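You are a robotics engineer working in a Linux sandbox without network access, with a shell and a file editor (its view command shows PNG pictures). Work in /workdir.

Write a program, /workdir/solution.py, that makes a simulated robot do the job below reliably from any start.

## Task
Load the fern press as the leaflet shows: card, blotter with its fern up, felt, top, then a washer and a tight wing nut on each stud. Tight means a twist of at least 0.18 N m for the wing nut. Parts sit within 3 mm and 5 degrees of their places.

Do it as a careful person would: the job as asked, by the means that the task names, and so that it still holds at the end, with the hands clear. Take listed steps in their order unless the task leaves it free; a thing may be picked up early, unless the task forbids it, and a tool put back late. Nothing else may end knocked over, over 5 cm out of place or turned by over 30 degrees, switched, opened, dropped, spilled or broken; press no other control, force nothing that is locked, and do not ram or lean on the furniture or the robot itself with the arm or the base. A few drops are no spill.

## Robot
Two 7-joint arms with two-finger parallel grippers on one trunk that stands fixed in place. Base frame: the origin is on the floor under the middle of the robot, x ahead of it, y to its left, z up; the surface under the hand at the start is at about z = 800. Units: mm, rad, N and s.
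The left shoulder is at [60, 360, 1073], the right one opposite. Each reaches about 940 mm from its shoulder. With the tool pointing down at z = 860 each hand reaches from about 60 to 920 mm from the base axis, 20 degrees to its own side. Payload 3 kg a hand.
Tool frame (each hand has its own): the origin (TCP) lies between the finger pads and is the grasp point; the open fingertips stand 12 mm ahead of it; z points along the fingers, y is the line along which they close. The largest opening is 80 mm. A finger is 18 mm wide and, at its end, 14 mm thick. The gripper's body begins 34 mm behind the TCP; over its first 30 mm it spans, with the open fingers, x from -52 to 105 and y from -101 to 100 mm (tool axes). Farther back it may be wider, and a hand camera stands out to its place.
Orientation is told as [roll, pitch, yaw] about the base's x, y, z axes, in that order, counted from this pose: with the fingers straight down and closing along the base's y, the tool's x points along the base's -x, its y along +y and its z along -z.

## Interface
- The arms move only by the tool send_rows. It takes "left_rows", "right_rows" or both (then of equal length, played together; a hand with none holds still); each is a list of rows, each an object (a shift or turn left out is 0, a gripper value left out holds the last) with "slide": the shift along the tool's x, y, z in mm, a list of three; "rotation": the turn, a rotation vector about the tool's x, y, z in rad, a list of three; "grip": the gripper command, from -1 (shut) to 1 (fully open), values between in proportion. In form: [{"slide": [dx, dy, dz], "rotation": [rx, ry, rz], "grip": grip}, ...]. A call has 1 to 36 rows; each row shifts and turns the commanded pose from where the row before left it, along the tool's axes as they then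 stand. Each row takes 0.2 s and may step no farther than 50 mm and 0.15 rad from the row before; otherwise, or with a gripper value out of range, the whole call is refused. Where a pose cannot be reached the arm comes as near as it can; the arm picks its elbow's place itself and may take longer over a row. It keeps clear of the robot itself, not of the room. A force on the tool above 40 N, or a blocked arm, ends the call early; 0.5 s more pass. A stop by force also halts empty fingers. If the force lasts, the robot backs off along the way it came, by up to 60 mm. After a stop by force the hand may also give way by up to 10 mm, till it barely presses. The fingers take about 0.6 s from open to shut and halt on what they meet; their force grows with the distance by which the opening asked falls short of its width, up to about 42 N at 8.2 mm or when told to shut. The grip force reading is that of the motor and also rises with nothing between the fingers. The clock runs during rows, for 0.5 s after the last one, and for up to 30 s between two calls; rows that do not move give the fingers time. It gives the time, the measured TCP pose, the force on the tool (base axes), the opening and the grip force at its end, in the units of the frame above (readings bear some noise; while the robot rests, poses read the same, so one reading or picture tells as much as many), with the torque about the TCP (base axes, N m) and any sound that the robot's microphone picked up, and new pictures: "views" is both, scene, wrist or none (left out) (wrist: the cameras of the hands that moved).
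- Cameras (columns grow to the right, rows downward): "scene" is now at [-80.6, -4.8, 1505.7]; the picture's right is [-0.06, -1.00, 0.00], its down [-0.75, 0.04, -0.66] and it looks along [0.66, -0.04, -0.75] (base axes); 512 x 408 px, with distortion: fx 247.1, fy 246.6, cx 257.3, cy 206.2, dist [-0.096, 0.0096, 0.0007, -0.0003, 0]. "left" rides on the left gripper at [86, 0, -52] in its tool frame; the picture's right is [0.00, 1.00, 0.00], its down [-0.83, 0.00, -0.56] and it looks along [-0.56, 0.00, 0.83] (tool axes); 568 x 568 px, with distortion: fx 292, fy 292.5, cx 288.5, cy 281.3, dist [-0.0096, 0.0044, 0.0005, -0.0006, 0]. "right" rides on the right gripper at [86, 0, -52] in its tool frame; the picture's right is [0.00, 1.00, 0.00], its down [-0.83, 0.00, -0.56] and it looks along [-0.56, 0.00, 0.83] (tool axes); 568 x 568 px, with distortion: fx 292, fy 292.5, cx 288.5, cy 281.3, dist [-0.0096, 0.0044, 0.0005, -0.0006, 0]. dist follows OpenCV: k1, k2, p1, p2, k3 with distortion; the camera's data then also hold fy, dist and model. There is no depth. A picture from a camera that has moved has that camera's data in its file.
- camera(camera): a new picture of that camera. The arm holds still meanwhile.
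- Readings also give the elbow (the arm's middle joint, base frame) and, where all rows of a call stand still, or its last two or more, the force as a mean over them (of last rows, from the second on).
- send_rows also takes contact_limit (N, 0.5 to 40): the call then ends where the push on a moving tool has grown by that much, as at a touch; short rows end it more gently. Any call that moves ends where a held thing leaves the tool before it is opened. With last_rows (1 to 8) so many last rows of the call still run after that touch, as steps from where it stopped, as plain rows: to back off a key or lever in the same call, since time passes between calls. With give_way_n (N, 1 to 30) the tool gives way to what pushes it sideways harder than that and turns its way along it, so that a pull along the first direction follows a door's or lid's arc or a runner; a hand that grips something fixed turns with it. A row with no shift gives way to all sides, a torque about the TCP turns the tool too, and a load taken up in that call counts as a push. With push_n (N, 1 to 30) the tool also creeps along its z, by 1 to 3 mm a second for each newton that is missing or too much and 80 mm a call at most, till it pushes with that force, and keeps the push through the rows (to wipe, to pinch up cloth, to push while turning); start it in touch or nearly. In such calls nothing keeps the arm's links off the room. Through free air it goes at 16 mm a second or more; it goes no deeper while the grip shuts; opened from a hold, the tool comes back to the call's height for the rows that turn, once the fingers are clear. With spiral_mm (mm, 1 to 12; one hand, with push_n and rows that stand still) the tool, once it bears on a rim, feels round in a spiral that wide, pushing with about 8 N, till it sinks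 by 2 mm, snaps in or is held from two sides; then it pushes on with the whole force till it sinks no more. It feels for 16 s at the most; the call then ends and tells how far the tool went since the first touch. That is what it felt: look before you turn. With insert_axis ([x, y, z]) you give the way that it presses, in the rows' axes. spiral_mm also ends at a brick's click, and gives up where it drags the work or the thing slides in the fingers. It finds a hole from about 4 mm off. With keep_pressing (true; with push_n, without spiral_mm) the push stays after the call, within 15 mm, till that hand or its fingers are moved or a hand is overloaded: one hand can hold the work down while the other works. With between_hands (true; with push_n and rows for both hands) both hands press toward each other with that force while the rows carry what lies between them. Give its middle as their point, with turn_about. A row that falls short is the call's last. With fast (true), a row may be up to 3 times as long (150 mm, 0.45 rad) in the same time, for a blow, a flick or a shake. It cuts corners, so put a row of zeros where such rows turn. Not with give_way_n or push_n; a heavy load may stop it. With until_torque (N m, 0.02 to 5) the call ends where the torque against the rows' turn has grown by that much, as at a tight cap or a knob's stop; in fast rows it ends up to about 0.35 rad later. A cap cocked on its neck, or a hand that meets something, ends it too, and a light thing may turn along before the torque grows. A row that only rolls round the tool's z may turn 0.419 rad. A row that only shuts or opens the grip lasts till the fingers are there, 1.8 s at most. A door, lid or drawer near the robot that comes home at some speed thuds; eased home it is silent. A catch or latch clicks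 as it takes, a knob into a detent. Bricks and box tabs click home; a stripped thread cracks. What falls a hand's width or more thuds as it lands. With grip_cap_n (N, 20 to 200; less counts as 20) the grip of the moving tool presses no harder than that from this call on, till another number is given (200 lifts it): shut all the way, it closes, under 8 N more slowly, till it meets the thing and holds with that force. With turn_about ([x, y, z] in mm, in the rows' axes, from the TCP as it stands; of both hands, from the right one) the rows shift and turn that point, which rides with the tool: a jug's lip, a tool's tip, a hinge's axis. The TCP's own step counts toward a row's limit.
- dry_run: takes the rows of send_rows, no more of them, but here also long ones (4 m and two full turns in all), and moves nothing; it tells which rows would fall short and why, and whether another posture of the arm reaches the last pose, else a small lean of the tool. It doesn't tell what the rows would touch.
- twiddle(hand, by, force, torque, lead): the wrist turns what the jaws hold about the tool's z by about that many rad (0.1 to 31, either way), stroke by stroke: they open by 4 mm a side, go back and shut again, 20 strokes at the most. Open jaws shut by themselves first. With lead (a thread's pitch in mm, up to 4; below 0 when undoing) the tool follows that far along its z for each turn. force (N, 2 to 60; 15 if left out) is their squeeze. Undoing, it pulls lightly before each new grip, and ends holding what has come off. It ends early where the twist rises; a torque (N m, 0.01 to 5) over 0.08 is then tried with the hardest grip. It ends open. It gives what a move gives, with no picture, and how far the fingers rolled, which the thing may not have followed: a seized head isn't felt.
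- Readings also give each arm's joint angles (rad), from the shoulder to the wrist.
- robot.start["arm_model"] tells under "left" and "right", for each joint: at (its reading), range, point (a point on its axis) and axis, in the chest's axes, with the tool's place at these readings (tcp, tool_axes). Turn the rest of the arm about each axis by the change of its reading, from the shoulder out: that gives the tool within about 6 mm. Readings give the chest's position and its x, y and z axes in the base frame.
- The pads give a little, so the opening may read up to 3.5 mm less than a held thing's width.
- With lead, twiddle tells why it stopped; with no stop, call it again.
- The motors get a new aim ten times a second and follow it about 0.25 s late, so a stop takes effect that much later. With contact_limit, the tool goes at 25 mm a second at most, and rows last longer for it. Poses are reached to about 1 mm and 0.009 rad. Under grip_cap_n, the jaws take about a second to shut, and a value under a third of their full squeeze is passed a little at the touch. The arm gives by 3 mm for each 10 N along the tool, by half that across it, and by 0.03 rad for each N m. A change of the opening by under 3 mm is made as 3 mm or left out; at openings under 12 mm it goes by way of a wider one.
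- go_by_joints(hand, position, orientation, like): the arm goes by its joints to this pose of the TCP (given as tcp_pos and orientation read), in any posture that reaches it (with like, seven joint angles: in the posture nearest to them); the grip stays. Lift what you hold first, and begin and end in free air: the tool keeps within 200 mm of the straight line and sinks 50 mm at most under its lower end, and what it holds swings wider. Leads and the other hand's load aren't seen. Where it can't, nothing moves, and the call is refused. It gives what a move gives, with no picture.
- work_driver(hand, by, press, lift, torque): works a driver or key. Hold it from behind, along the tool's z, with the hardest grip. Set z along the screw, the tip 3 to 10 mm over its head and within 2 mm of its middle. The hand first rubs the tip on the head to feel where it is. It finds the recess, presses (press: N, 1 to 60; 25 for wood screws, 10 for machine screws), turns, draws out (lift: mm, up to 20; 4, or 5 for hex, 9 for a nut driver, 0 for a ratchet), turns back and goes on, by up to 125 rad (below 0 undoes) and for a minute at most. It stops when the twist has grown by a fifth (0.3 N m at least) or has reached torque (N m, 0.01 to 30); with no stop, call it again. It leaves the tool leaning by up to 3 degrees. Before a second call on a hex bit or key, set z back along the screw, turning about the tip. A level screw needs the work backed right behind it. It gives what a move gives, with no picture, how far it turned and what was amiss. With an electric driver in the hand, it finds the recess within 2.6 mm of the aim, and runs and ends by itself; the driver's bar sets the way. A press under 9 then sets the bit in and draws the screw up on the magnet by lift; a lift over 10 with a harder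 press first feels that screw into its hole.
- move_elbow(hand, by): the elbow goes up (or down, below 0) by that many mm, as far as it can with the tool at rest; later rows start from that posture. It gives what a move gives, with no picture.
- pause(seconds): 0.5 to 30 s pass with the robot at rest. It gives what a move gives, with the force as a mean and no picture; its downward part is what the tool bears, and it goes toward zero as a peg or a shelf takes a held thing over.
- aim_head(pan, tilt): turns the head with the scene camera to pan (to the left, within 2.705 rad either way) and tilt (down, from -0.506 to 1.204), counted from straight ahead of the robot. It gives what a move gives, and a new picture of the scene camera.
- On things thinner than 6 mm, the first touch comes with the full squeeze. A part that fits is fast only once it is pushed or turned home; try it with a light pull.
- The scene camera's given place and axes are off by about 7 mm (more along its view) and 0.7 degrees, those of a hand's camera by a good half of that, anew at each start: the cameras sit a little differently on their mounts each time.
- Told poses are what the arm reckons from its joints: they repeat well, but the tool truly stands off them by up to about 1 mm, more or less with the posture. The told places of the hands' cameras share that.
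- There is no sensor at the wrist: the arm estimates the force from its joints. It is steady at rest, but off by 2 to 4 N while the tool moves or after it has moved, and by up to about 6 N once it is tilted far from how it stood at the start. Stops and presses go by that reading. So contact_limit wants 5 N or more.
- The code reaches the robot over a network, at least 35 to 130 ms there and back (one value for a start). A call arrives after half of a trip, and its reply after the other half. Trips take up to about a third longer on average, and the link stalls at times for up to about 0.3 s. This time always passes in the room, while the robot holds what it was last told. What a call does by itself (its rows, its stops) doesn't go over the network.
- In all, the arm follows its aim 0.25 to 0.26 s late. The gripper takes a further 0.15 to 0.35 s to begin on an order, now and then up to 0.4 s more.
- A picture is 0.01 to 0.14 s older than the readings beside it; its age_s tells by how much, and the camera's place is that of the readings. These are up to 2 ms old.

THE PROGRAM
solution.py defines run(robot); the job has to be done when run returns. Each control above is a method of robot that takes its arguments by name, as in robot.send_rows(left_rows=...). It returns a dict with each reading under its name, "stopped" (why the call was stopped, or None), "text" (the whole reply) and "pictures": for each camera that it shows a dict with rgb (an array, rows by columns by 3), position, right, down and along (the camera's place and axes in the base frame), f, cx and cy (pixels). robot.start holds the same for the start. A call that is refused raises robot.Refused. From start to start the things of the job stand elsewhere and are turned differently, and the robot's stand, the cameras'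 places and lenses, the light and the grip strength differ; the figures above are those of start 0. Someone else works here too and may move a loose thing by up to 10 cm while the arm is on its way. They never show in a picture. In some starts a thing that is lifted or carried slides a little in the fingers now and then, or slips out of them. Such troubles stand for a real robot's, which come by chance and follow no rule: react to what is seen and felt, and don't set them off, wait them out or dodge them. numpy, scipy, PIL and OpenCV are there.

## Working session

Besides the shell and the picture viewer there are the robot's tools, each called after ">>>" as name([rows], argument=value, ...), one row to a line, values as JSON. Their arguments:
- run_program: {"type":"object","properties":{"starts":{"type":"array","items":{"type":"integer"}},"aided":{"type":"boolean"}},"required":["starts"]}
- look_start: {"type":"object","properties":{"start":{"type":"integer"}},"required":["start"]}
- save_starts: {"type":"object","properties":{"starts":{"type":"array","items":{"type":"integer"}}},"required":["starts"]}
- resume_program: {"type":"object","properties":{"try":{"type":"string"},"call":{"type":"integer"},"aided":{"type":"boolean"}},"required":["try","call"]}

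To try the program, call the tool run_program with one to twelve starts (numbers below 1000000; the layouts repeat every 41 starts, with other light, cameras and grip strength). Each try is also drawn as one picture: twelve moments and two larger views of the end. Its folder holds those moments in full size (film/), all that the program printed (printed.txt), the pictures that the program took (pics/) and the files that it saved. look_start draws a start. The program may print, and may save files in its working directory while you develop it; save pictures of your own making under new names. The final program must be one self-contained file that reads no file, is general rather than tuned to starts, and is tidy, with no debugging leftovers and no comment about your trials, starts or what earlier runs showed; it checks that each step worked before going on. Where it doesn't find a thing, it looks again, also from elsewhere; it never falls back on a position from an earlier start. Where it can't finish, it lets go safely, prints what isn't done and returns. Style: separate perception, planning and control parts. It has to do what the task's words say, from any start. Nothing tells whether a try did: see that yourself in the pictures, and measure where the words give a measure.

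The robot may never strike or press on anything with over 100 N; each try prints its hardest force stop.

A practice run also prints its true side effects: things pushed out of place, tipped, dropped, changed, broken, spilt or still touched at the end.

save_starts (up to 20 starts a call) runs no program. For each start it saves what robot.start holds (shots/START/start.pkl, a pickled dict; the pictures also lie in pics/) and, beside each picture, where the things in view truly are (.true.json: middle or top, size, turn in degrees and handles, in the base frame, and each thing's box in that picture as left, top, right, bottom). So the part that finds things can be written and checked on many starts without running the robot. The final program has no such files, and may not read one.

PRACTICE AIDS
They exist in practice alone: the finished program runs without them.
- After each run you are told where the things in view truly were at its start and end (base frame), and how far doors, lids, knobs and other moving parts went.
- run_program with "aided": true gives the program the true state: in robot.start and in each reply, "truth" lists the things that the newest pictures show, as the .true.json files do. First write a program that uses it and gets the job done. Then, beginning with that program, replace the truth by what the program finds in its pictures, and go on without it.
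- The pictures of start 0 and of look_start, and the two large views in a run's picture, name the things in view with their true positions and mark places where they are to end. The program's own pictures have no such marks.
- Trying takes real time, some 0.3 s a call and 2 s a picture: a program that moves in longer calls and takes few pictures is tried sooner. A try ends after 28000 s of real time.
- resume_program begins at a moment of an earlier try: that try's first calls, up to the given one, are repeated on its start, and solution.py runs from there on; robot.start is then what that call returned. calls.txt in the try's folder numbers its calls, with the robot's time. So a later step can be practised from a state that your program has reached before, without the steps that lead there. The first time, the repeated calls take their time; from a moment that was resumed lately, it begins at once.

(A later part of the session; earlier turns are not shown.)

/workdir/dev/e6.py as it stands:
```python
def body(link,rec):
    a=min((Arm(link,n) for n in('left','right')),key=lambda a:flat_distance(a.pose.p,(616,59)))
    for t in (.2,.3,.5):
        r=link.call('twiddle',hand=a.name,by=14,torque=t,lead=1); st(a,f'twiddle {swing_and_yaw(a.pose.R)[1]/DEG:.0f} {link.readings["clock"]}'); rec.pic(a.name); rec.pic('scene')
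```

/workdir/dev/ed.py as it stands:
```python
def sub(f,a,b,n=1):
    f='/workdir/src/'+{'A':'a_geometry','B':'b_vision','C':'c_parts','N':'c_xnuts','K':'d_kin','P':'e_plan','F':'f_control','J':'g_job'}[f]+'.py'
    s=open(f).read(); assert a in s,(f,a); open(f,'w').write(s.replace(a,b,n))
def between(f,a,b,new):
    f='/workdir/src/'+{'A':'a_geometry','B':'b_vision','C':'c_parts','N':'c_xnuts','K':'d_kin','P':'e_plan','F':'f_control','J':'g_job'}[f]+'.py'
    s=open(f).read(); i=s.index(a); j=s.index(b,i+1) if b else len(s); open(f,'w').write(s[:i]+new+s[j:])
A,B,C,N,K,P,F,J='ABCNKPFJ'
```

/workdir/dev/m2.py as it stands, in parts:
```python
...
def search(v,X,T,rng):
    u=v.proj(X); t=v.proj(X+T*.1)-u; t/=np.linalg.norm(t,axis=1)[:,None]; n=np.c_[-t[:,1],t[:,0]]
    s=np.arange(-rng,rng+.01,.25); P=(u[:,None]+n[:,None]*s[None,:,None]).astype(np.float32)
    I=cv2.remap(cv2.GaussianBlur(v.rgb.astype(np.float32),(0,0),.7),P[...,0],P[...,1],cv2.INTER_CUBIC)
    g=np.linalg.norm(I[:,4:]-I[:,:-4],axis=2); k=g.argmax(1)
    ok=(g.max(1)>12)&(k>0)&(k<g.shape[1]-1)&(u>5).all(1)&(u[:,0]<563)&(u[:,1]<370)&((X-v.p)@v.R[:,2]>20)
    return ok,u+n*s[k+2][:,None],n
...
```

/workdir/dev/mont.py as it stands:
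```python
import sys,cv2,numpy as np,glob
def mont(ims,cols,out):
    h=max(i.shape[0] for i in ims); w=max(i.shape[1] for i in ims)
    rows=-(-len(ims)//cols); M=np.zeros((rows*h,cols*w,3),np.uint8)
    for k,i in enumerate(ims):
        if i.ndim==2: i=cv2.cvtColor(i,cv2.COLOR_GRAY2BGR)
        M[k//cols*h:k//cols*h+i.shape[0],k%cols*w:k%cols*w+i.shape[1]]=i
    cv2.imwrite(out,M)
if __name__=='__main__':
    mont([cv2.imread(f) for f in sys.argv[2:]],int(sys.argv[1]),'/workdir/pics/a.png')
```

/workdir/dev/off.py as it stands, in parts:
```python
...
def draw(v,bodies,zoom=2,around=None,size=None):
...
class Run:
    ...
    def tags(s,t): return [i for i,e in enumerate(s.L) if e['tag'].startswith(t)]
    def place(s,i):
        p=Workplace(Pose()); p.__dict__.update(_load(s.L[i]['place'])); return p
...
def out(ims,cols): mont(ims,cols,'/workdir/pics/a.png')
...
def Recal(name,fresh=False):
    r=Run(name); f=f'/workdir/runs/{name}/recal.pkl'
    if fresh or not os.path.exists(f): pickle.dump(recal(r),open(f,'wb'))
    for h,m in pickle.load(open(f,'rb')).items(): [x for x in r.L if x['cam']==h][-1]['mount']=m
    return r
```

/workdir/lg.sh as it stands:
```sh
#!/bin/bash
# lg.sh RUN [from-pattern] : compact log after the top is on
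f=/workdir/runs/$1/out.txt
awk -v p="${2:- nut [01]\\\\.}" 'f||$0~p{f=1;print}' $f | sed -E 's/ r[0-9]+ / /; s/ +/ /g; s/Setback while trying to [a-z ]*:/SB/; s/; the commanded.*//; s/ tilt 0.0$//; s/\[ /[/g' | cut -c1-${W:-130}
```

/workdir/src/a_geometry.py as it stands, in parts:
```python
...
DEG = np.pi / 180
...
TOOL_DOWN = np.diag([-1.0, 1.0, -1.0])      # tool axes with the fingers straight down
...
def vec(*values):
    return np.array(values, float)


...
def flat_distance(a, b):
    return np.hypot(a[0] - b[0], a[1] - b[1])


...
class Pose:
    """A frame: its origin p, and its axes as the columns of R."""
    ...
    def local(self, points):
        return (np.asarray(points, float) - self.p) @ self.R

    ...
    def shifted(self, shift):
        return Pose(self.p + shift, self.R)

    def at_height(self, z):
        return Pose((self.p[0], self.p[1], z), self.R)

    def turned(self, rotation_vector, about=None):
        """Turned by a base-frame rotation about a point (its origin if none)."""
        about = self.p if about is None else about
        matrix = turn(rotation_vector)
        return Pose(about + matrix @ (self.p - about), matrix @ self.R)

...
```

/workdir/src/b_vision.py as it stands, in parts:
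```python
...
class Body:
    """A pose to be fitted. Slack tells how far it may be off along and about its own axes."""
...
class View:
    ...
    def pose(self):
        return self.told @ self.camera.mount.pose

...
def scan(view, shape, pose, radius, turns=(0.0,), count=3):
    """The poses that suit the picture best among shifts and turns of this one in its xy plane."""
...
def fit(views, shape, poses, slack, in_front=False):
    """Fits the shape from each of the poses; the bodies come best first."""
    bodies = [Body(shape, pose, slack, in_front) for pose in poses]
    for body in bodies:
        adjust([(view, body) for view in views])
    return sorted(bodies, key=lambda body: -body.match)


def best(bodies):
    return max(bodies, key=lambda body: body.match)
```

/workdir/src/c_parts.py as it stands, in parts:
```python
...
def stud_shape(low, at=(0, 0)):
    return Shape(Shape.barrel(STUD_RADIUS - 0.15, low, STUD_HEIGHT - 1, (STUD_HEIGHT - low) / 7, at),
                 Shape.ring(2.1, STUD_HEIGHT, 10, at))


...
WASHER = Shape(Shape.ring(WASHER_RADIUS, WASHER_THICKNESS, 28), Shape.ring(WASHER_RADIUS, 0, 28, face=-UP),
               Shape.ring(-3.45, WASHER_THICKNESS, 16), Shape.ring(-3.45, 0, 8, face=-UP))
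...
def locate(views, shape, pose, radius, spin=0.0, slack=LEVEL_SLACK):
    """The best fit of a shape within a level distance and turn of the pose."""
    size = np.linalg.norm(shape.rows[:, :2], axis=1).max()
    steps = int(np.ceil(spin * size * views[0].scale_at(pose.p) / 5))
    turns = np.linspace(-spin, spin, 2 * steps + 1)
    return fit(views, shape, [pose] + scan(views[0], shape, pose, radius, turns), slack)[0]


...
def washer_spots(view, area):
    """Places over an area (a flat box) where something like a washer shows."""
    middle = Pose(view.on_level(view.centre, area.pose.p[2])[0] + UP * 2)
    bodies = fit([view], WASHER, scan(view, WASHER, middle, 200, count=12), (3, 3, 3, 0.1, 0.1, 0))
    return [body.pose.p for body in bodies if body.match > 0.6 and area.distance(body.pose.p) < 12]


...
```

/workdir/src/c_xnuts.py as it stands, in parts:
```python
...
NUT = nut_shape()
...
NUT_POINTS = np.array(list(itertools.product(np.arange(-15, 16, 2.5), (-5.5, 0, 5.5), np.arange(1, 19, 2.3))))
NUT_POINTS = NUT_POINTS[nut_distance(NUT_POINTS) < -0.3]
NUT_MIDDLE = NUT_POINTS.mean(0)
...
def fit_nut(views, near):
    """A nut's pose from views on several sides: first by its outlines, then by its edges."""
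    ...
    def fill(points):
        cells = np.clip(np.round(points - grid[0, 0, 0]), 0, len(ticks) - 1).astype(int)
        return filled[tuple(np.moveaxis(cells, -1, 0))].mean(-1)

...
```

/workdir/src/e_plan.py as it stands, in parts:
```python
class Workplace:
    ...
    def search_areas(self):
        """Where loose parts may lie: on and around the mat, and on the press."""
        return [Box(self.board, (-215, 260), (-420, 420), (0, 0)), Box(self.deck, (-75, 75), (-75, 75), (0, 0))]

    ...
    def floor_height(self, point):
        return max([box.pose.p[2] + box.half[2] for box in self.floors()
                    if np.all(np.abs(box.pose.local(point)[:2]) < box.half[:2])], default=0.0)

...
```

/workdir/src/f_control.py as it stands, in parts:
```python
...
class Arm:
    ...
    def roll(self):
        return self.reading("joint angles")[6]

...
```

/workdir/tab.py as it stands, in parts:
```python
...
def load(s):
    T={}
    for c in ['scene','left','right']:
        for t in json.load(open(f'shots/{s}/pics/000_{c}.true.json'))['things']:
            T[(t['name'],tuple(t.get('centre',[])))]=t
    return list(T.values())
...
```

View /workdir/pics/a.png

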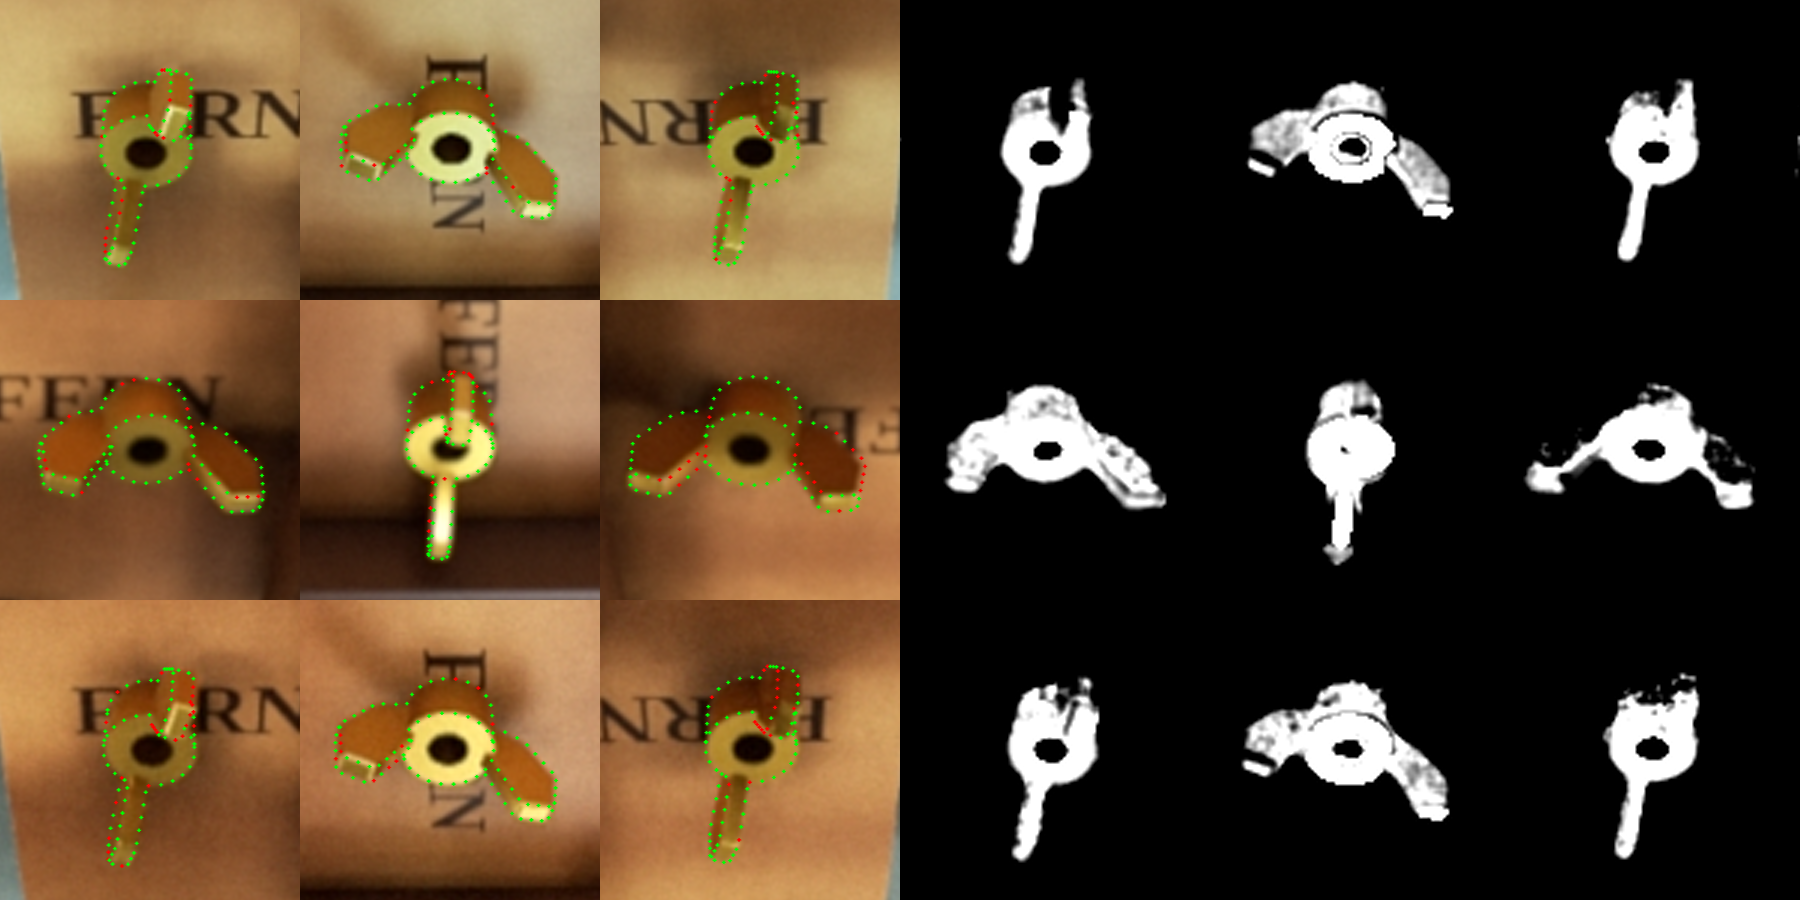

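```bash
cd /workdir; cat > dev/n4.py <<'E'
from off import *
import re
res={}
for s in (80,114,125,180,245,276,320,364,373,420,470,517):
    r=Recal(f'028_start{s}')
    for l in open(f'runs/028_start{s}/out.txt'):
        m=re.search(r'\[(\d+)\] (nut|mounted) (\d\.\d+) \[(.*)\]',l)
        if not m or int(m[1])>300: continue
        i=int(m[1]); p=r.place(i); vs=[r[k] for k in (i,i-1,i-2)]
        if m[2]=='nut':
            q=p.board(np.array(m[4].split(),float)); near=vs[0].tool.p if flat_distance(q,vs[0].tool.p)<18 else q
            near=vec(*near[:2],p.floor_height(near)+7)
        else: near=vec(*vs[0].tool.p[:2],p.nut_seat+10)
        b=fit_nut(vs,near); res[s,i]=(b.match,p.board.local(b.pose.p),b.pose.tilt/DEG)
pickle.dump(res,open(f'/tmp/n4_{sys.argv[1]}.pkl','wb'))
M=np.array([v[0] for v in res.values()]); print(len(M),np.histogram(M,np.arange(0,1.01,.1))[0])
if len(sys.argv)>2:
    old=pickle.load(open(f'/tmp/n4_{sys.argv[2]}.pkl','rb'))
    for k,v in res.items():
        if .3<v[0]<.72 or v[0]<old[k][0]-.05: print(k,'%.2f t%.0f -> %.2f t%.0f'%(old[k][0],old[k][2],v[0],v[2]),v[1].round(0))
E
time timeout 280 python3 dev/n4.py a
python3 - <<'E'
import sys; sys.path.insert(0,'/workdir/dev')
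from ed import *
between(N,'''    slack = (3, 3, 3, 0.2, 0.2, 0.2)''',None,'''    for view in views:
        poses += scan(view, NUT, Pose(middle - NUT_MIDDLE), 8, np.arange(0, 180, 10) * DEG, 1)
    slack = (3, 3, 3, 0.2, 0.2, 0.2)
    bodies = fit(views, NUT, poses, slack)
    for _ in range(2):
        nearby = [bodies[0].pose.turned(0.15 * axis).shifted(np.roll(axis, 1)) for axis in (*np.eye(3), *-np.eye(3))]
        bodies = fit(views, NUT, [body.pose for body in bodies[:3]] + nearby, slack)
    bodies[0].match *= min(1, fill(bodies[0].pose(NUT_POINTS)) / 0.45)
    return bodies[0]
''')
E
time timeout 290 python3 dev/n4.py b a
```

```text
181 [  6   3   1   3   1   5  11  25 104  22]
181 [  4   6   0   0   0   0   0  11 130  30]
(420, 89) 0.28 t156 -> 0.18 t4 [-105.   66.    1.]
real	1m11.646s
user	1m9.417s
sys	0m2.335s

real	2m55.868s
user	2m52.894s
sys	0m3.042s
```

```bash
cd /workdir; ls runs/028_start180; cat > dev/w9.py <<'E'
from off import *
r=Recal('028_start180'); T=[i for i in r.tags('sweep') if i>70 and r.L[i]['cam']=='left'][:20]; print(T)
ims=[]
for i in T[:3]+T[-3:]:
    v=r[i]; p=r.place(i); S=[s for a in p.search_areas() for s in washer_spots(v,a)]
    print(i,[p.board.local(s).round(0) for s in S]); ims.append(draw(v,[Body(WASHER,Pose(s)) for s in S],1))
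out(ims,3)
E
python3 dev/w9.py
```

```text
calls.txt
film
film.png
log.pkl
out.txt
pics
printed.txt
recal.pkl
solution.py
[75, 76, 77, 88, 89, 90, 98, 99, 100, 104, 105, 106, 183, 184, 185, 198, 199, 200, 201]
75 [array([97., 81.,  2.]), array([97., 84.,  3.]), array([102.,  75.,   3.])]
76 [array([ 46., 103.,   2.]), array([ 49., 112.,   3.])]
77 [array([ 55., 108.,   2.]), array([33., 48., 43.])]
199 []
200 []
201 [array([-168.,   -6.,    2.]), array([-163.,   -5.,    0.]), array([101.,  83.,   3.]), array([-20., -56.,  44.]), array([-20., -53.,  45.]), array([-26., -58.,  44.]), array([-25., -60.,  45.]), array([-19., -59.,  43.])]
```

View /workdir/pics/a.png

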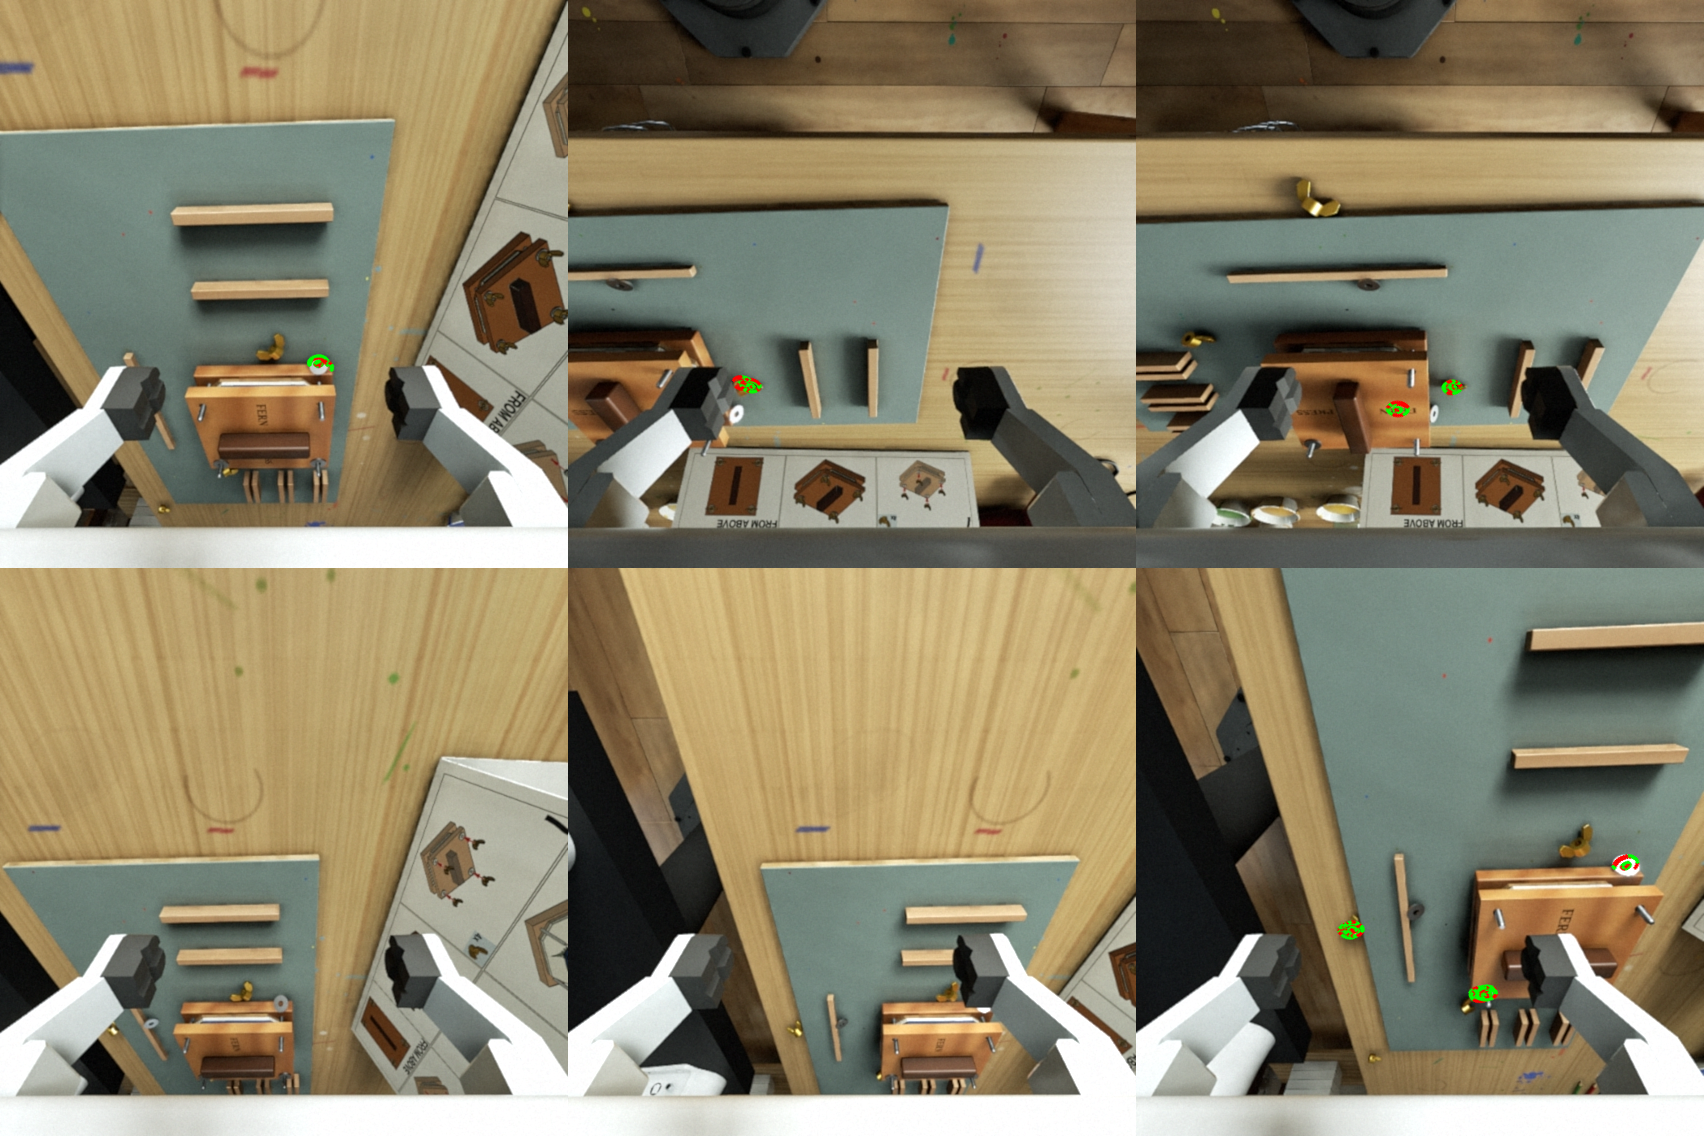

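```bash
cd /workdir; grep -l "left the tool" runs/*/out.txt runs/*/printed.txt | while read f; do echo $f $(grep "left the tool" $f | head -3| cut -c1-90 | sed -E "s/ +/ /g; s/\['stopped.*//"| tr '\n' ';'); done; ls runs | wc -l; cat > dev/s1.py <<'E'
import re,glob,numpy as np
for f in sorted(glob.glob('/workdir/runs/02[2-9]*/out.txt')):
    t=open(f).read(); o=[]
    for n,z0 in (('card',921.5),('blotter',924.5),('felt',928.6),('top',889.8)):
        m=re.search(rf'held {n} \S+ \[(.*?)\]',t)
        if m: o.append(round(float(m[1].split()[2])-z0))
    print(f.split('/')[3][:13],o,re.findall(r'slid ([2-9]\.\d|1\d\.\d)',t),end=' | ')
E
python3 dev/s1.py
```

```text
runs/009_start0/out.txt !! send_rows ;<run_path>.Setback: stopped in row 4 (right hand): the held thing left the tool; the comma;
runs/011_start4/out.txt !! send_rows ;<run_path>.Setback: stopped in row 2 (left hand): the held thing left the tool; the comman;
runs/012_start4/out.txt !! send_rows ;stopped in row 2 (left hand): the held thing left the tool; the commanded pose is now the ; !! send_rows ;
runs/014_start4/out.txt !! send_rows ;
runs/018_start4/out.txt !! send_rows ;
runs/026_start0/out.txt 563s #406 !! set_down<turn_nut ;563s #406 load_nut: stopped in row 31 (left hand): the held thing left the tool; the comma;
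runs/028_start125/out.txt 856s r1286 #501 !! turn_nut<pick_nut ;856s r1286 #501 Setback while trying to put all nuts on: stopped in row 4 (left hand): the;
runs/028_start180/out.txt 411s r637 #249 !! pinpoint_stud<load_washer ;411s r637 #249 Setback while trying to put all washers on: stopped in row 9 (left hand): t;
runs/028_start276/out.txt 433s r718 #291 !! pinpoint_stud<load_washer ;433s r718 #291 Setback while trying to put all washers on: stopped in row 3 (left hand): t;1088s r1798 #735 !! probe<set_down ;
runs/028_start373/out.txt 106s r184 #59 !! pick_sheet<load_sheet ;106s r184 #59 Setback while trying to lay the blotter: stopped in row 4 (right hand): the ;382s r656 #263 !! settle<lower_onto_stud ;
runs/028_start80/out.txt 359s r583 #244 !! pinpoint_stud<load_washer ;359s r583 #244 Setback while trying to put all washers on: stopped in row 4 (left hand): t;
68
022_start14 [0, 0, 1, -3] [] | 022_start4 [-1, 1, 1, 1] [] | 023_start0 [-2, 0] [] | 023_start12 [0] [] | 023_start16 [-1, 1, 0] [] | 023_start19 [-2, 0, 1, 0] [] | 023_start23 [-1, 0, 0, 0] [] | 023_start3 [-1, 1, 0, 0] [] | 023_start30 [1, 2, 1] [] | 023_start32 [-2] [] | 023_start37 [0] [] | 023_start39 [-1, 1, 0, 0] [] | 024_start0 [] [] | 024_start16 [] [] | 024_start37 [] [] | 024_start39 [] [] | 024_start4 [] [] | 024_start40 [] [] | 025_start37 [-1, -2, 0] [] | 025_start4 [-1, 1, 0] [] | 026_start0 [-1, 0, 0, -1] [] | 026_start37 [0, 1, 2, -1] [] | 027_start37 [0, -1, 1, -1] [] | 028_start114 [-1, -1, 0, 0] ['2.0'] | 028_start125 [-1, 1, 0, -1] [] | 028_start180 [-1, 0, -9, -1] [] | 028_start245 [-2, 0, -1, 0] [] | 028_start276 [2, 4, 1, 0] ['3.9', '4.0', '2.3', '2.1'] | 028_start320 [0, -2, 0, 0] [] | 028_start364 [0, 0, 0, -1] [] | 028_start373 [0, 0, 0, -1] [] | 028_start420 [0, 1, 1, 0] [] | 028_start470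 [-1, 2, 1, 0] [] | 028_start517 [0, 1, 0, 0] [] | 028_start80 [0, 0, 0, 0] [] | 
```

```bash
cd /workdir; ./lg.sh 028_start373 | awk '$1+0>300 && $1+0<358'; cat > dev/w10.py <<'E'
from off import *
import re
for s in (80,114,125,180,276,320,364,373,420,470,517):
    r=Recal(f'028_start{s}'); L=open(f'runs/028_start{s}/out.txt').read().split('\n'); o=[]
    for k,l in enumerate(L):
        m=re.search(r'\[(\d+)\] stud (\S+) \[(.*?)\]',l)
        if not m or 'held' not in L[k+1] or int(m[1])>150: continue
        i=int(m[1]); old=np.array(m[3].split(),float); p=r.place(i); vs=[r[j] for j in (i,i-1,i-2)]
        sh=stud_shape(p.stack_height+5); b=best(locate(vs[j:]+vs[:j],sh,Pose(old).at_height(809.5),5,0,(3,3,2,0,0,0)) for j in range(3))
        v=vs[0]; nut=v.opening<15; flat=v.opening>18.2
        hz=13.5 if nut else 12 if flat else 7
        w=fit([v],NUT if nut else WASHER,[v.tool@Pose((x,0,hz),TOOL_DOWN) for x in (-2,0,2)],(2,1,0,.01,.1,.1),True)[0]
        tries=[]
        for t in L[k+2:k+12]:
            q=re.search(r'on stud \[(.*?)\]',t)
            if not q: break
            q=np.array(q[1].split(),float); d=(old+q-b.pose.p)*(1,1,0)@v.tool.R; tries.append('(%.1f %.1f)%s'%(d[0],d[1],'ok' if q[2]<-6 else '%.0f'%q[2]))
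        print(s,i,v.e['cam'][0],'N' if nut else 'F' if flat else 'D','%.2f'%b.match,'inhand',v.tool.local(w.pose.p)[:2].round(1),*tries[:6])
E
python3 dev/w10.py
```

```text
314s #203 [61] stud 0.91 [735.3 -59.7 809.9] yaw -0.0
314s #203 [61] held 0.85 slid 0.1 tilt 1
318s #205 on stud [-0.2 -0.4 -9.4] [0.7 -0.3 2.6]
320s #208 [62] washer on its stud 0.79 [734.3 -60. 852.3] yaw 0.0
327s #214 [65] washer 0.92 [-99.8 -24.2 7.4] tilt 0
347s #228 [68] stud 0.83 [615. -59.8 810. ] yaw -0.0
347s #228 [68] held 0.84 slid 1.6 tilt 3
351s #231 on stud [0.7 -0.1 -2.1] [1. -0.8 1.3]
80 58 r D 0.76 inhand [0.8 0.4] (0.2 -0.8)ok
80 65 r F 0.83 inhand [-0.3  0.3] (-0.2 -0.4)ok
114 74 r D 0.89 inhand [-0.4  0.2] (-0.6 0.1)ok
114 81 r F 0.74 inhand [-0.5  0.1] (-0.3 -0.5)ok
114 88 l D 0.92 inhand [ 0.9 -0. ] (-0.2 0.3)ok
114 95 l F 0.88 inhand [-1.1  0. ] (-0.9 0.3)-4 (-1.4 0.2)-5
125 58 l D 0.95 inhand [2.  0.1] (0.0 -0.8)ok
125 65 r F 0.98 inhand [-1.8  0. ] (0.1 0.4)ok
125 72 l F 0.91 inhand [0.3 0.1] (0.2 -0.4)ok
125 79 l D 0.94 inhand [0.2 0.3] (0.2 -0.6)1 (0.2 0.2)ok
125 90 r N 0.95 inhand [ 0.2 -0.3] (-0.2 0.5)ok
180 59 r D 0.89 inhand [-0.2  0.2] (0.1 0.2)ok
180 66 r F 0.89 inhand [0.1 0.2] (0.3 0.4)ok
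276 69 r D 0.92 inhand [ 1.4 -0.1] (-0.7 -0.2)-0 (0.8 -1.2)0 (-1.1 -0.5)ok
276 76 r F 0.85 inhand [-0.9 -0.3] (-0.5 -0.2)ok
276 96 l D 0.88 inhand [-0.  -0.3] (0.7 1.0)-4 (1.1 1.4)-4 (2.0 0.8)-4 (1.4 -0.0)-4 (0.4 0.1)-4 (2.0 2.0)-4
276 106 l D 0.94 inhand [-2.2  0. ] (-0.6 0.1)-3 (-1.0 0.8)-3 (-0.1 -0.2)-3 (-0.5 -1.1)-3 (-1.5 0.3)ok
276 126 l F 0.94 inhand [-0.5 -0.1] (1.0 0.1)ok
276 142 l N 0.82 inhand [ 2.5 -0.1] (3.4 0.5)-1 (3.3 1.4)-1 (4.1 0.8)-1 (3.8 -0.4)-1 (2.9 0.5)-1 (3.6 1.1)-1
320 57 r D 0.89 inhand [-0.4  0.1] (-0.5 0.4)ok
320 64 r F 0.94 inhand [-0.4  0.1] (-0.2 0.7)ok
364 58 r D 0.95 inhand [-0.7  0.4] (0.3 -0.3)ok
364 65 r F 0.80 inhand [-0.1  0.6] (0.0 0.3)ok
364 72 l D 0.68 inhand [2.2 0.2] (-1.0 -1.0)ok
373 61 r D 0.92 inhand [-0.5  0. ] (0.3 0.2)ok
373 68 r D 0.89 inhand [-2. -0.] (0.5 0.1)-2 (0.8 -0.8)-2 (-1.5 -0.0)-2 (-0.1 1.2)-2 (1.1 -0.1)-2
373 84 r D 0.94 inhand [-2.5  0.2] (0.8 -0.4)ok
373 91 l D 0.97 inhand [ 0.9 -0. ] (1.2 -0.5)ok
373 98 l D 0.94 inhand [-0.4  0.2] (0.2 -0.1)-0 (0.6 0.8)ok
373 113 l N 0.76 inhand [0.6 0.1] (0.3 0.6)ok
373 135 l N 0.91 inhand [1.2 0. ] (0.2 0.2)ok
373 145 r N 0.73 inhand [-1.  0.] (0.2 -0.1)ok
420 60 r D 0.94 inhand [-0.4  0.2] (0.4 -0.4)ok
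420 67 r F 0.89 inhand [-0.9  0.2] (-0.4 -0.3)ok
420 74 l D 0.92 inhand [ 1.9 -0.3] (-0.2 -0.3)ok
420 81 l F 0.79 inhand [ 0.4 -0.4] (0.1 0.2)ok
420 113 l N 0.80 inhand [-0.  -0.2] (-0.4 0.0)ok
420 123 l N 0.83 inhand [-0.4 -0.2] (1.2 0.1)ok
420 137 l N 0.88 inhand [ 0.8 -0.1] (-0.6 -0.4)ok
420 147 r N 0.89 inhand [-0.4  0.1] (0.9 -0.3)0 (1.0 -1.5)1 (0.7 0.0)ok
470 57 r D 0.82 inhand [ 1.2 -0. ] (-0.9 0.6)ok
470 64 r F 0.82 inhand [-1.3 -0.2] (0.2 0.4)ok
470 71 l D 0.85 inhand [-0.  -0.1] (-0.7 -0.8)ok
470 78 l F 0.85 inhand [-1.4 -0.2] (-0.3 -0.3)-1 (-1.5 0.4)-1 (-0.1 0.4)ok
470 97 r N 0.86 inhand [-0.1 -0.2] (0.6 0.1)0 (1.1 -0.4)ok
470 103 l N 0.91 inhand [-1.8 -0.1] (3.6 0.2)-1 (3.6 0.4)-1 (4.5 -0.1)-0 (3.9 -0.4)-1 (2.7 -0.8)-0 (4.5 0.4)-1
470 113 l N 0.92 inhand [-0.8 -0. ] (-0.1 -1.4)-0 (-0.1 0.0)ok
470 123 r N 0.82 inhand [-0.7 -0.1] (-0.2 0.6)ok
470 129 l N 0.85 inhand [-1.6 -0.1] (-1.0 0.3)-2 (-1.5 1.4)-2 (0.1 0.7)ok
517 58 r D 0.94 inhand [-0.7  0.1] (0.5 0.8)ok
517 65 r F 0.82 inhand [-0.3  0.2] (-0.1 -0.2)ok
```

```bash
cd /workdir; time timeout 560 python3 dev/p1.py
```

```text
2 xB@[-100  260    8]t0 xlll@[-159   -5   -2]t85 xlll@[-156 -146   -1]t81 3s
3 xB@[-100  260    8]t0 xSll@[-157  137    0]t104 xSSS@[-136 -163    6]t90 3s
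6 xB@[-100  260    8]t0 xSSS@[-124 -218    6]t90 2s
8 xSSS@[-127 -142    6]t90 2s
16 xlll@[-158 -322   -2]t90 3s
18 xSSS@[-129 -205    6]t90 2s
22 xlll@[-160 -133   -2]t86 1s
28 xSSS@[-139 -156    6]t90 2s
30 xSlS@[-147 -181    3]t138 xSSS@[ -89 -229    6]t90 2s
32 xB@[-100  260    8]t0 xSSS@[-126 -198    6]t90 xlll@[-151 -328   -2]t90 4s
33 xlll@[-157 -198   -2]t85 2s
35 xlll@[-145 -259    6]t90 3s
37 xSSS@[-158  -52   -2]t87 xSll@[-129 -148    6]t90 3s
38 xB@[-100  260    8]t0 xSSS@[-126 -163    6]t90 2s
39 DDD@[ 42 101   6]t90 8s
40 xB@[-100  260    8]t0 2s
real	1m46.636s
user	1m46.431s
sys	0m0.082s
```

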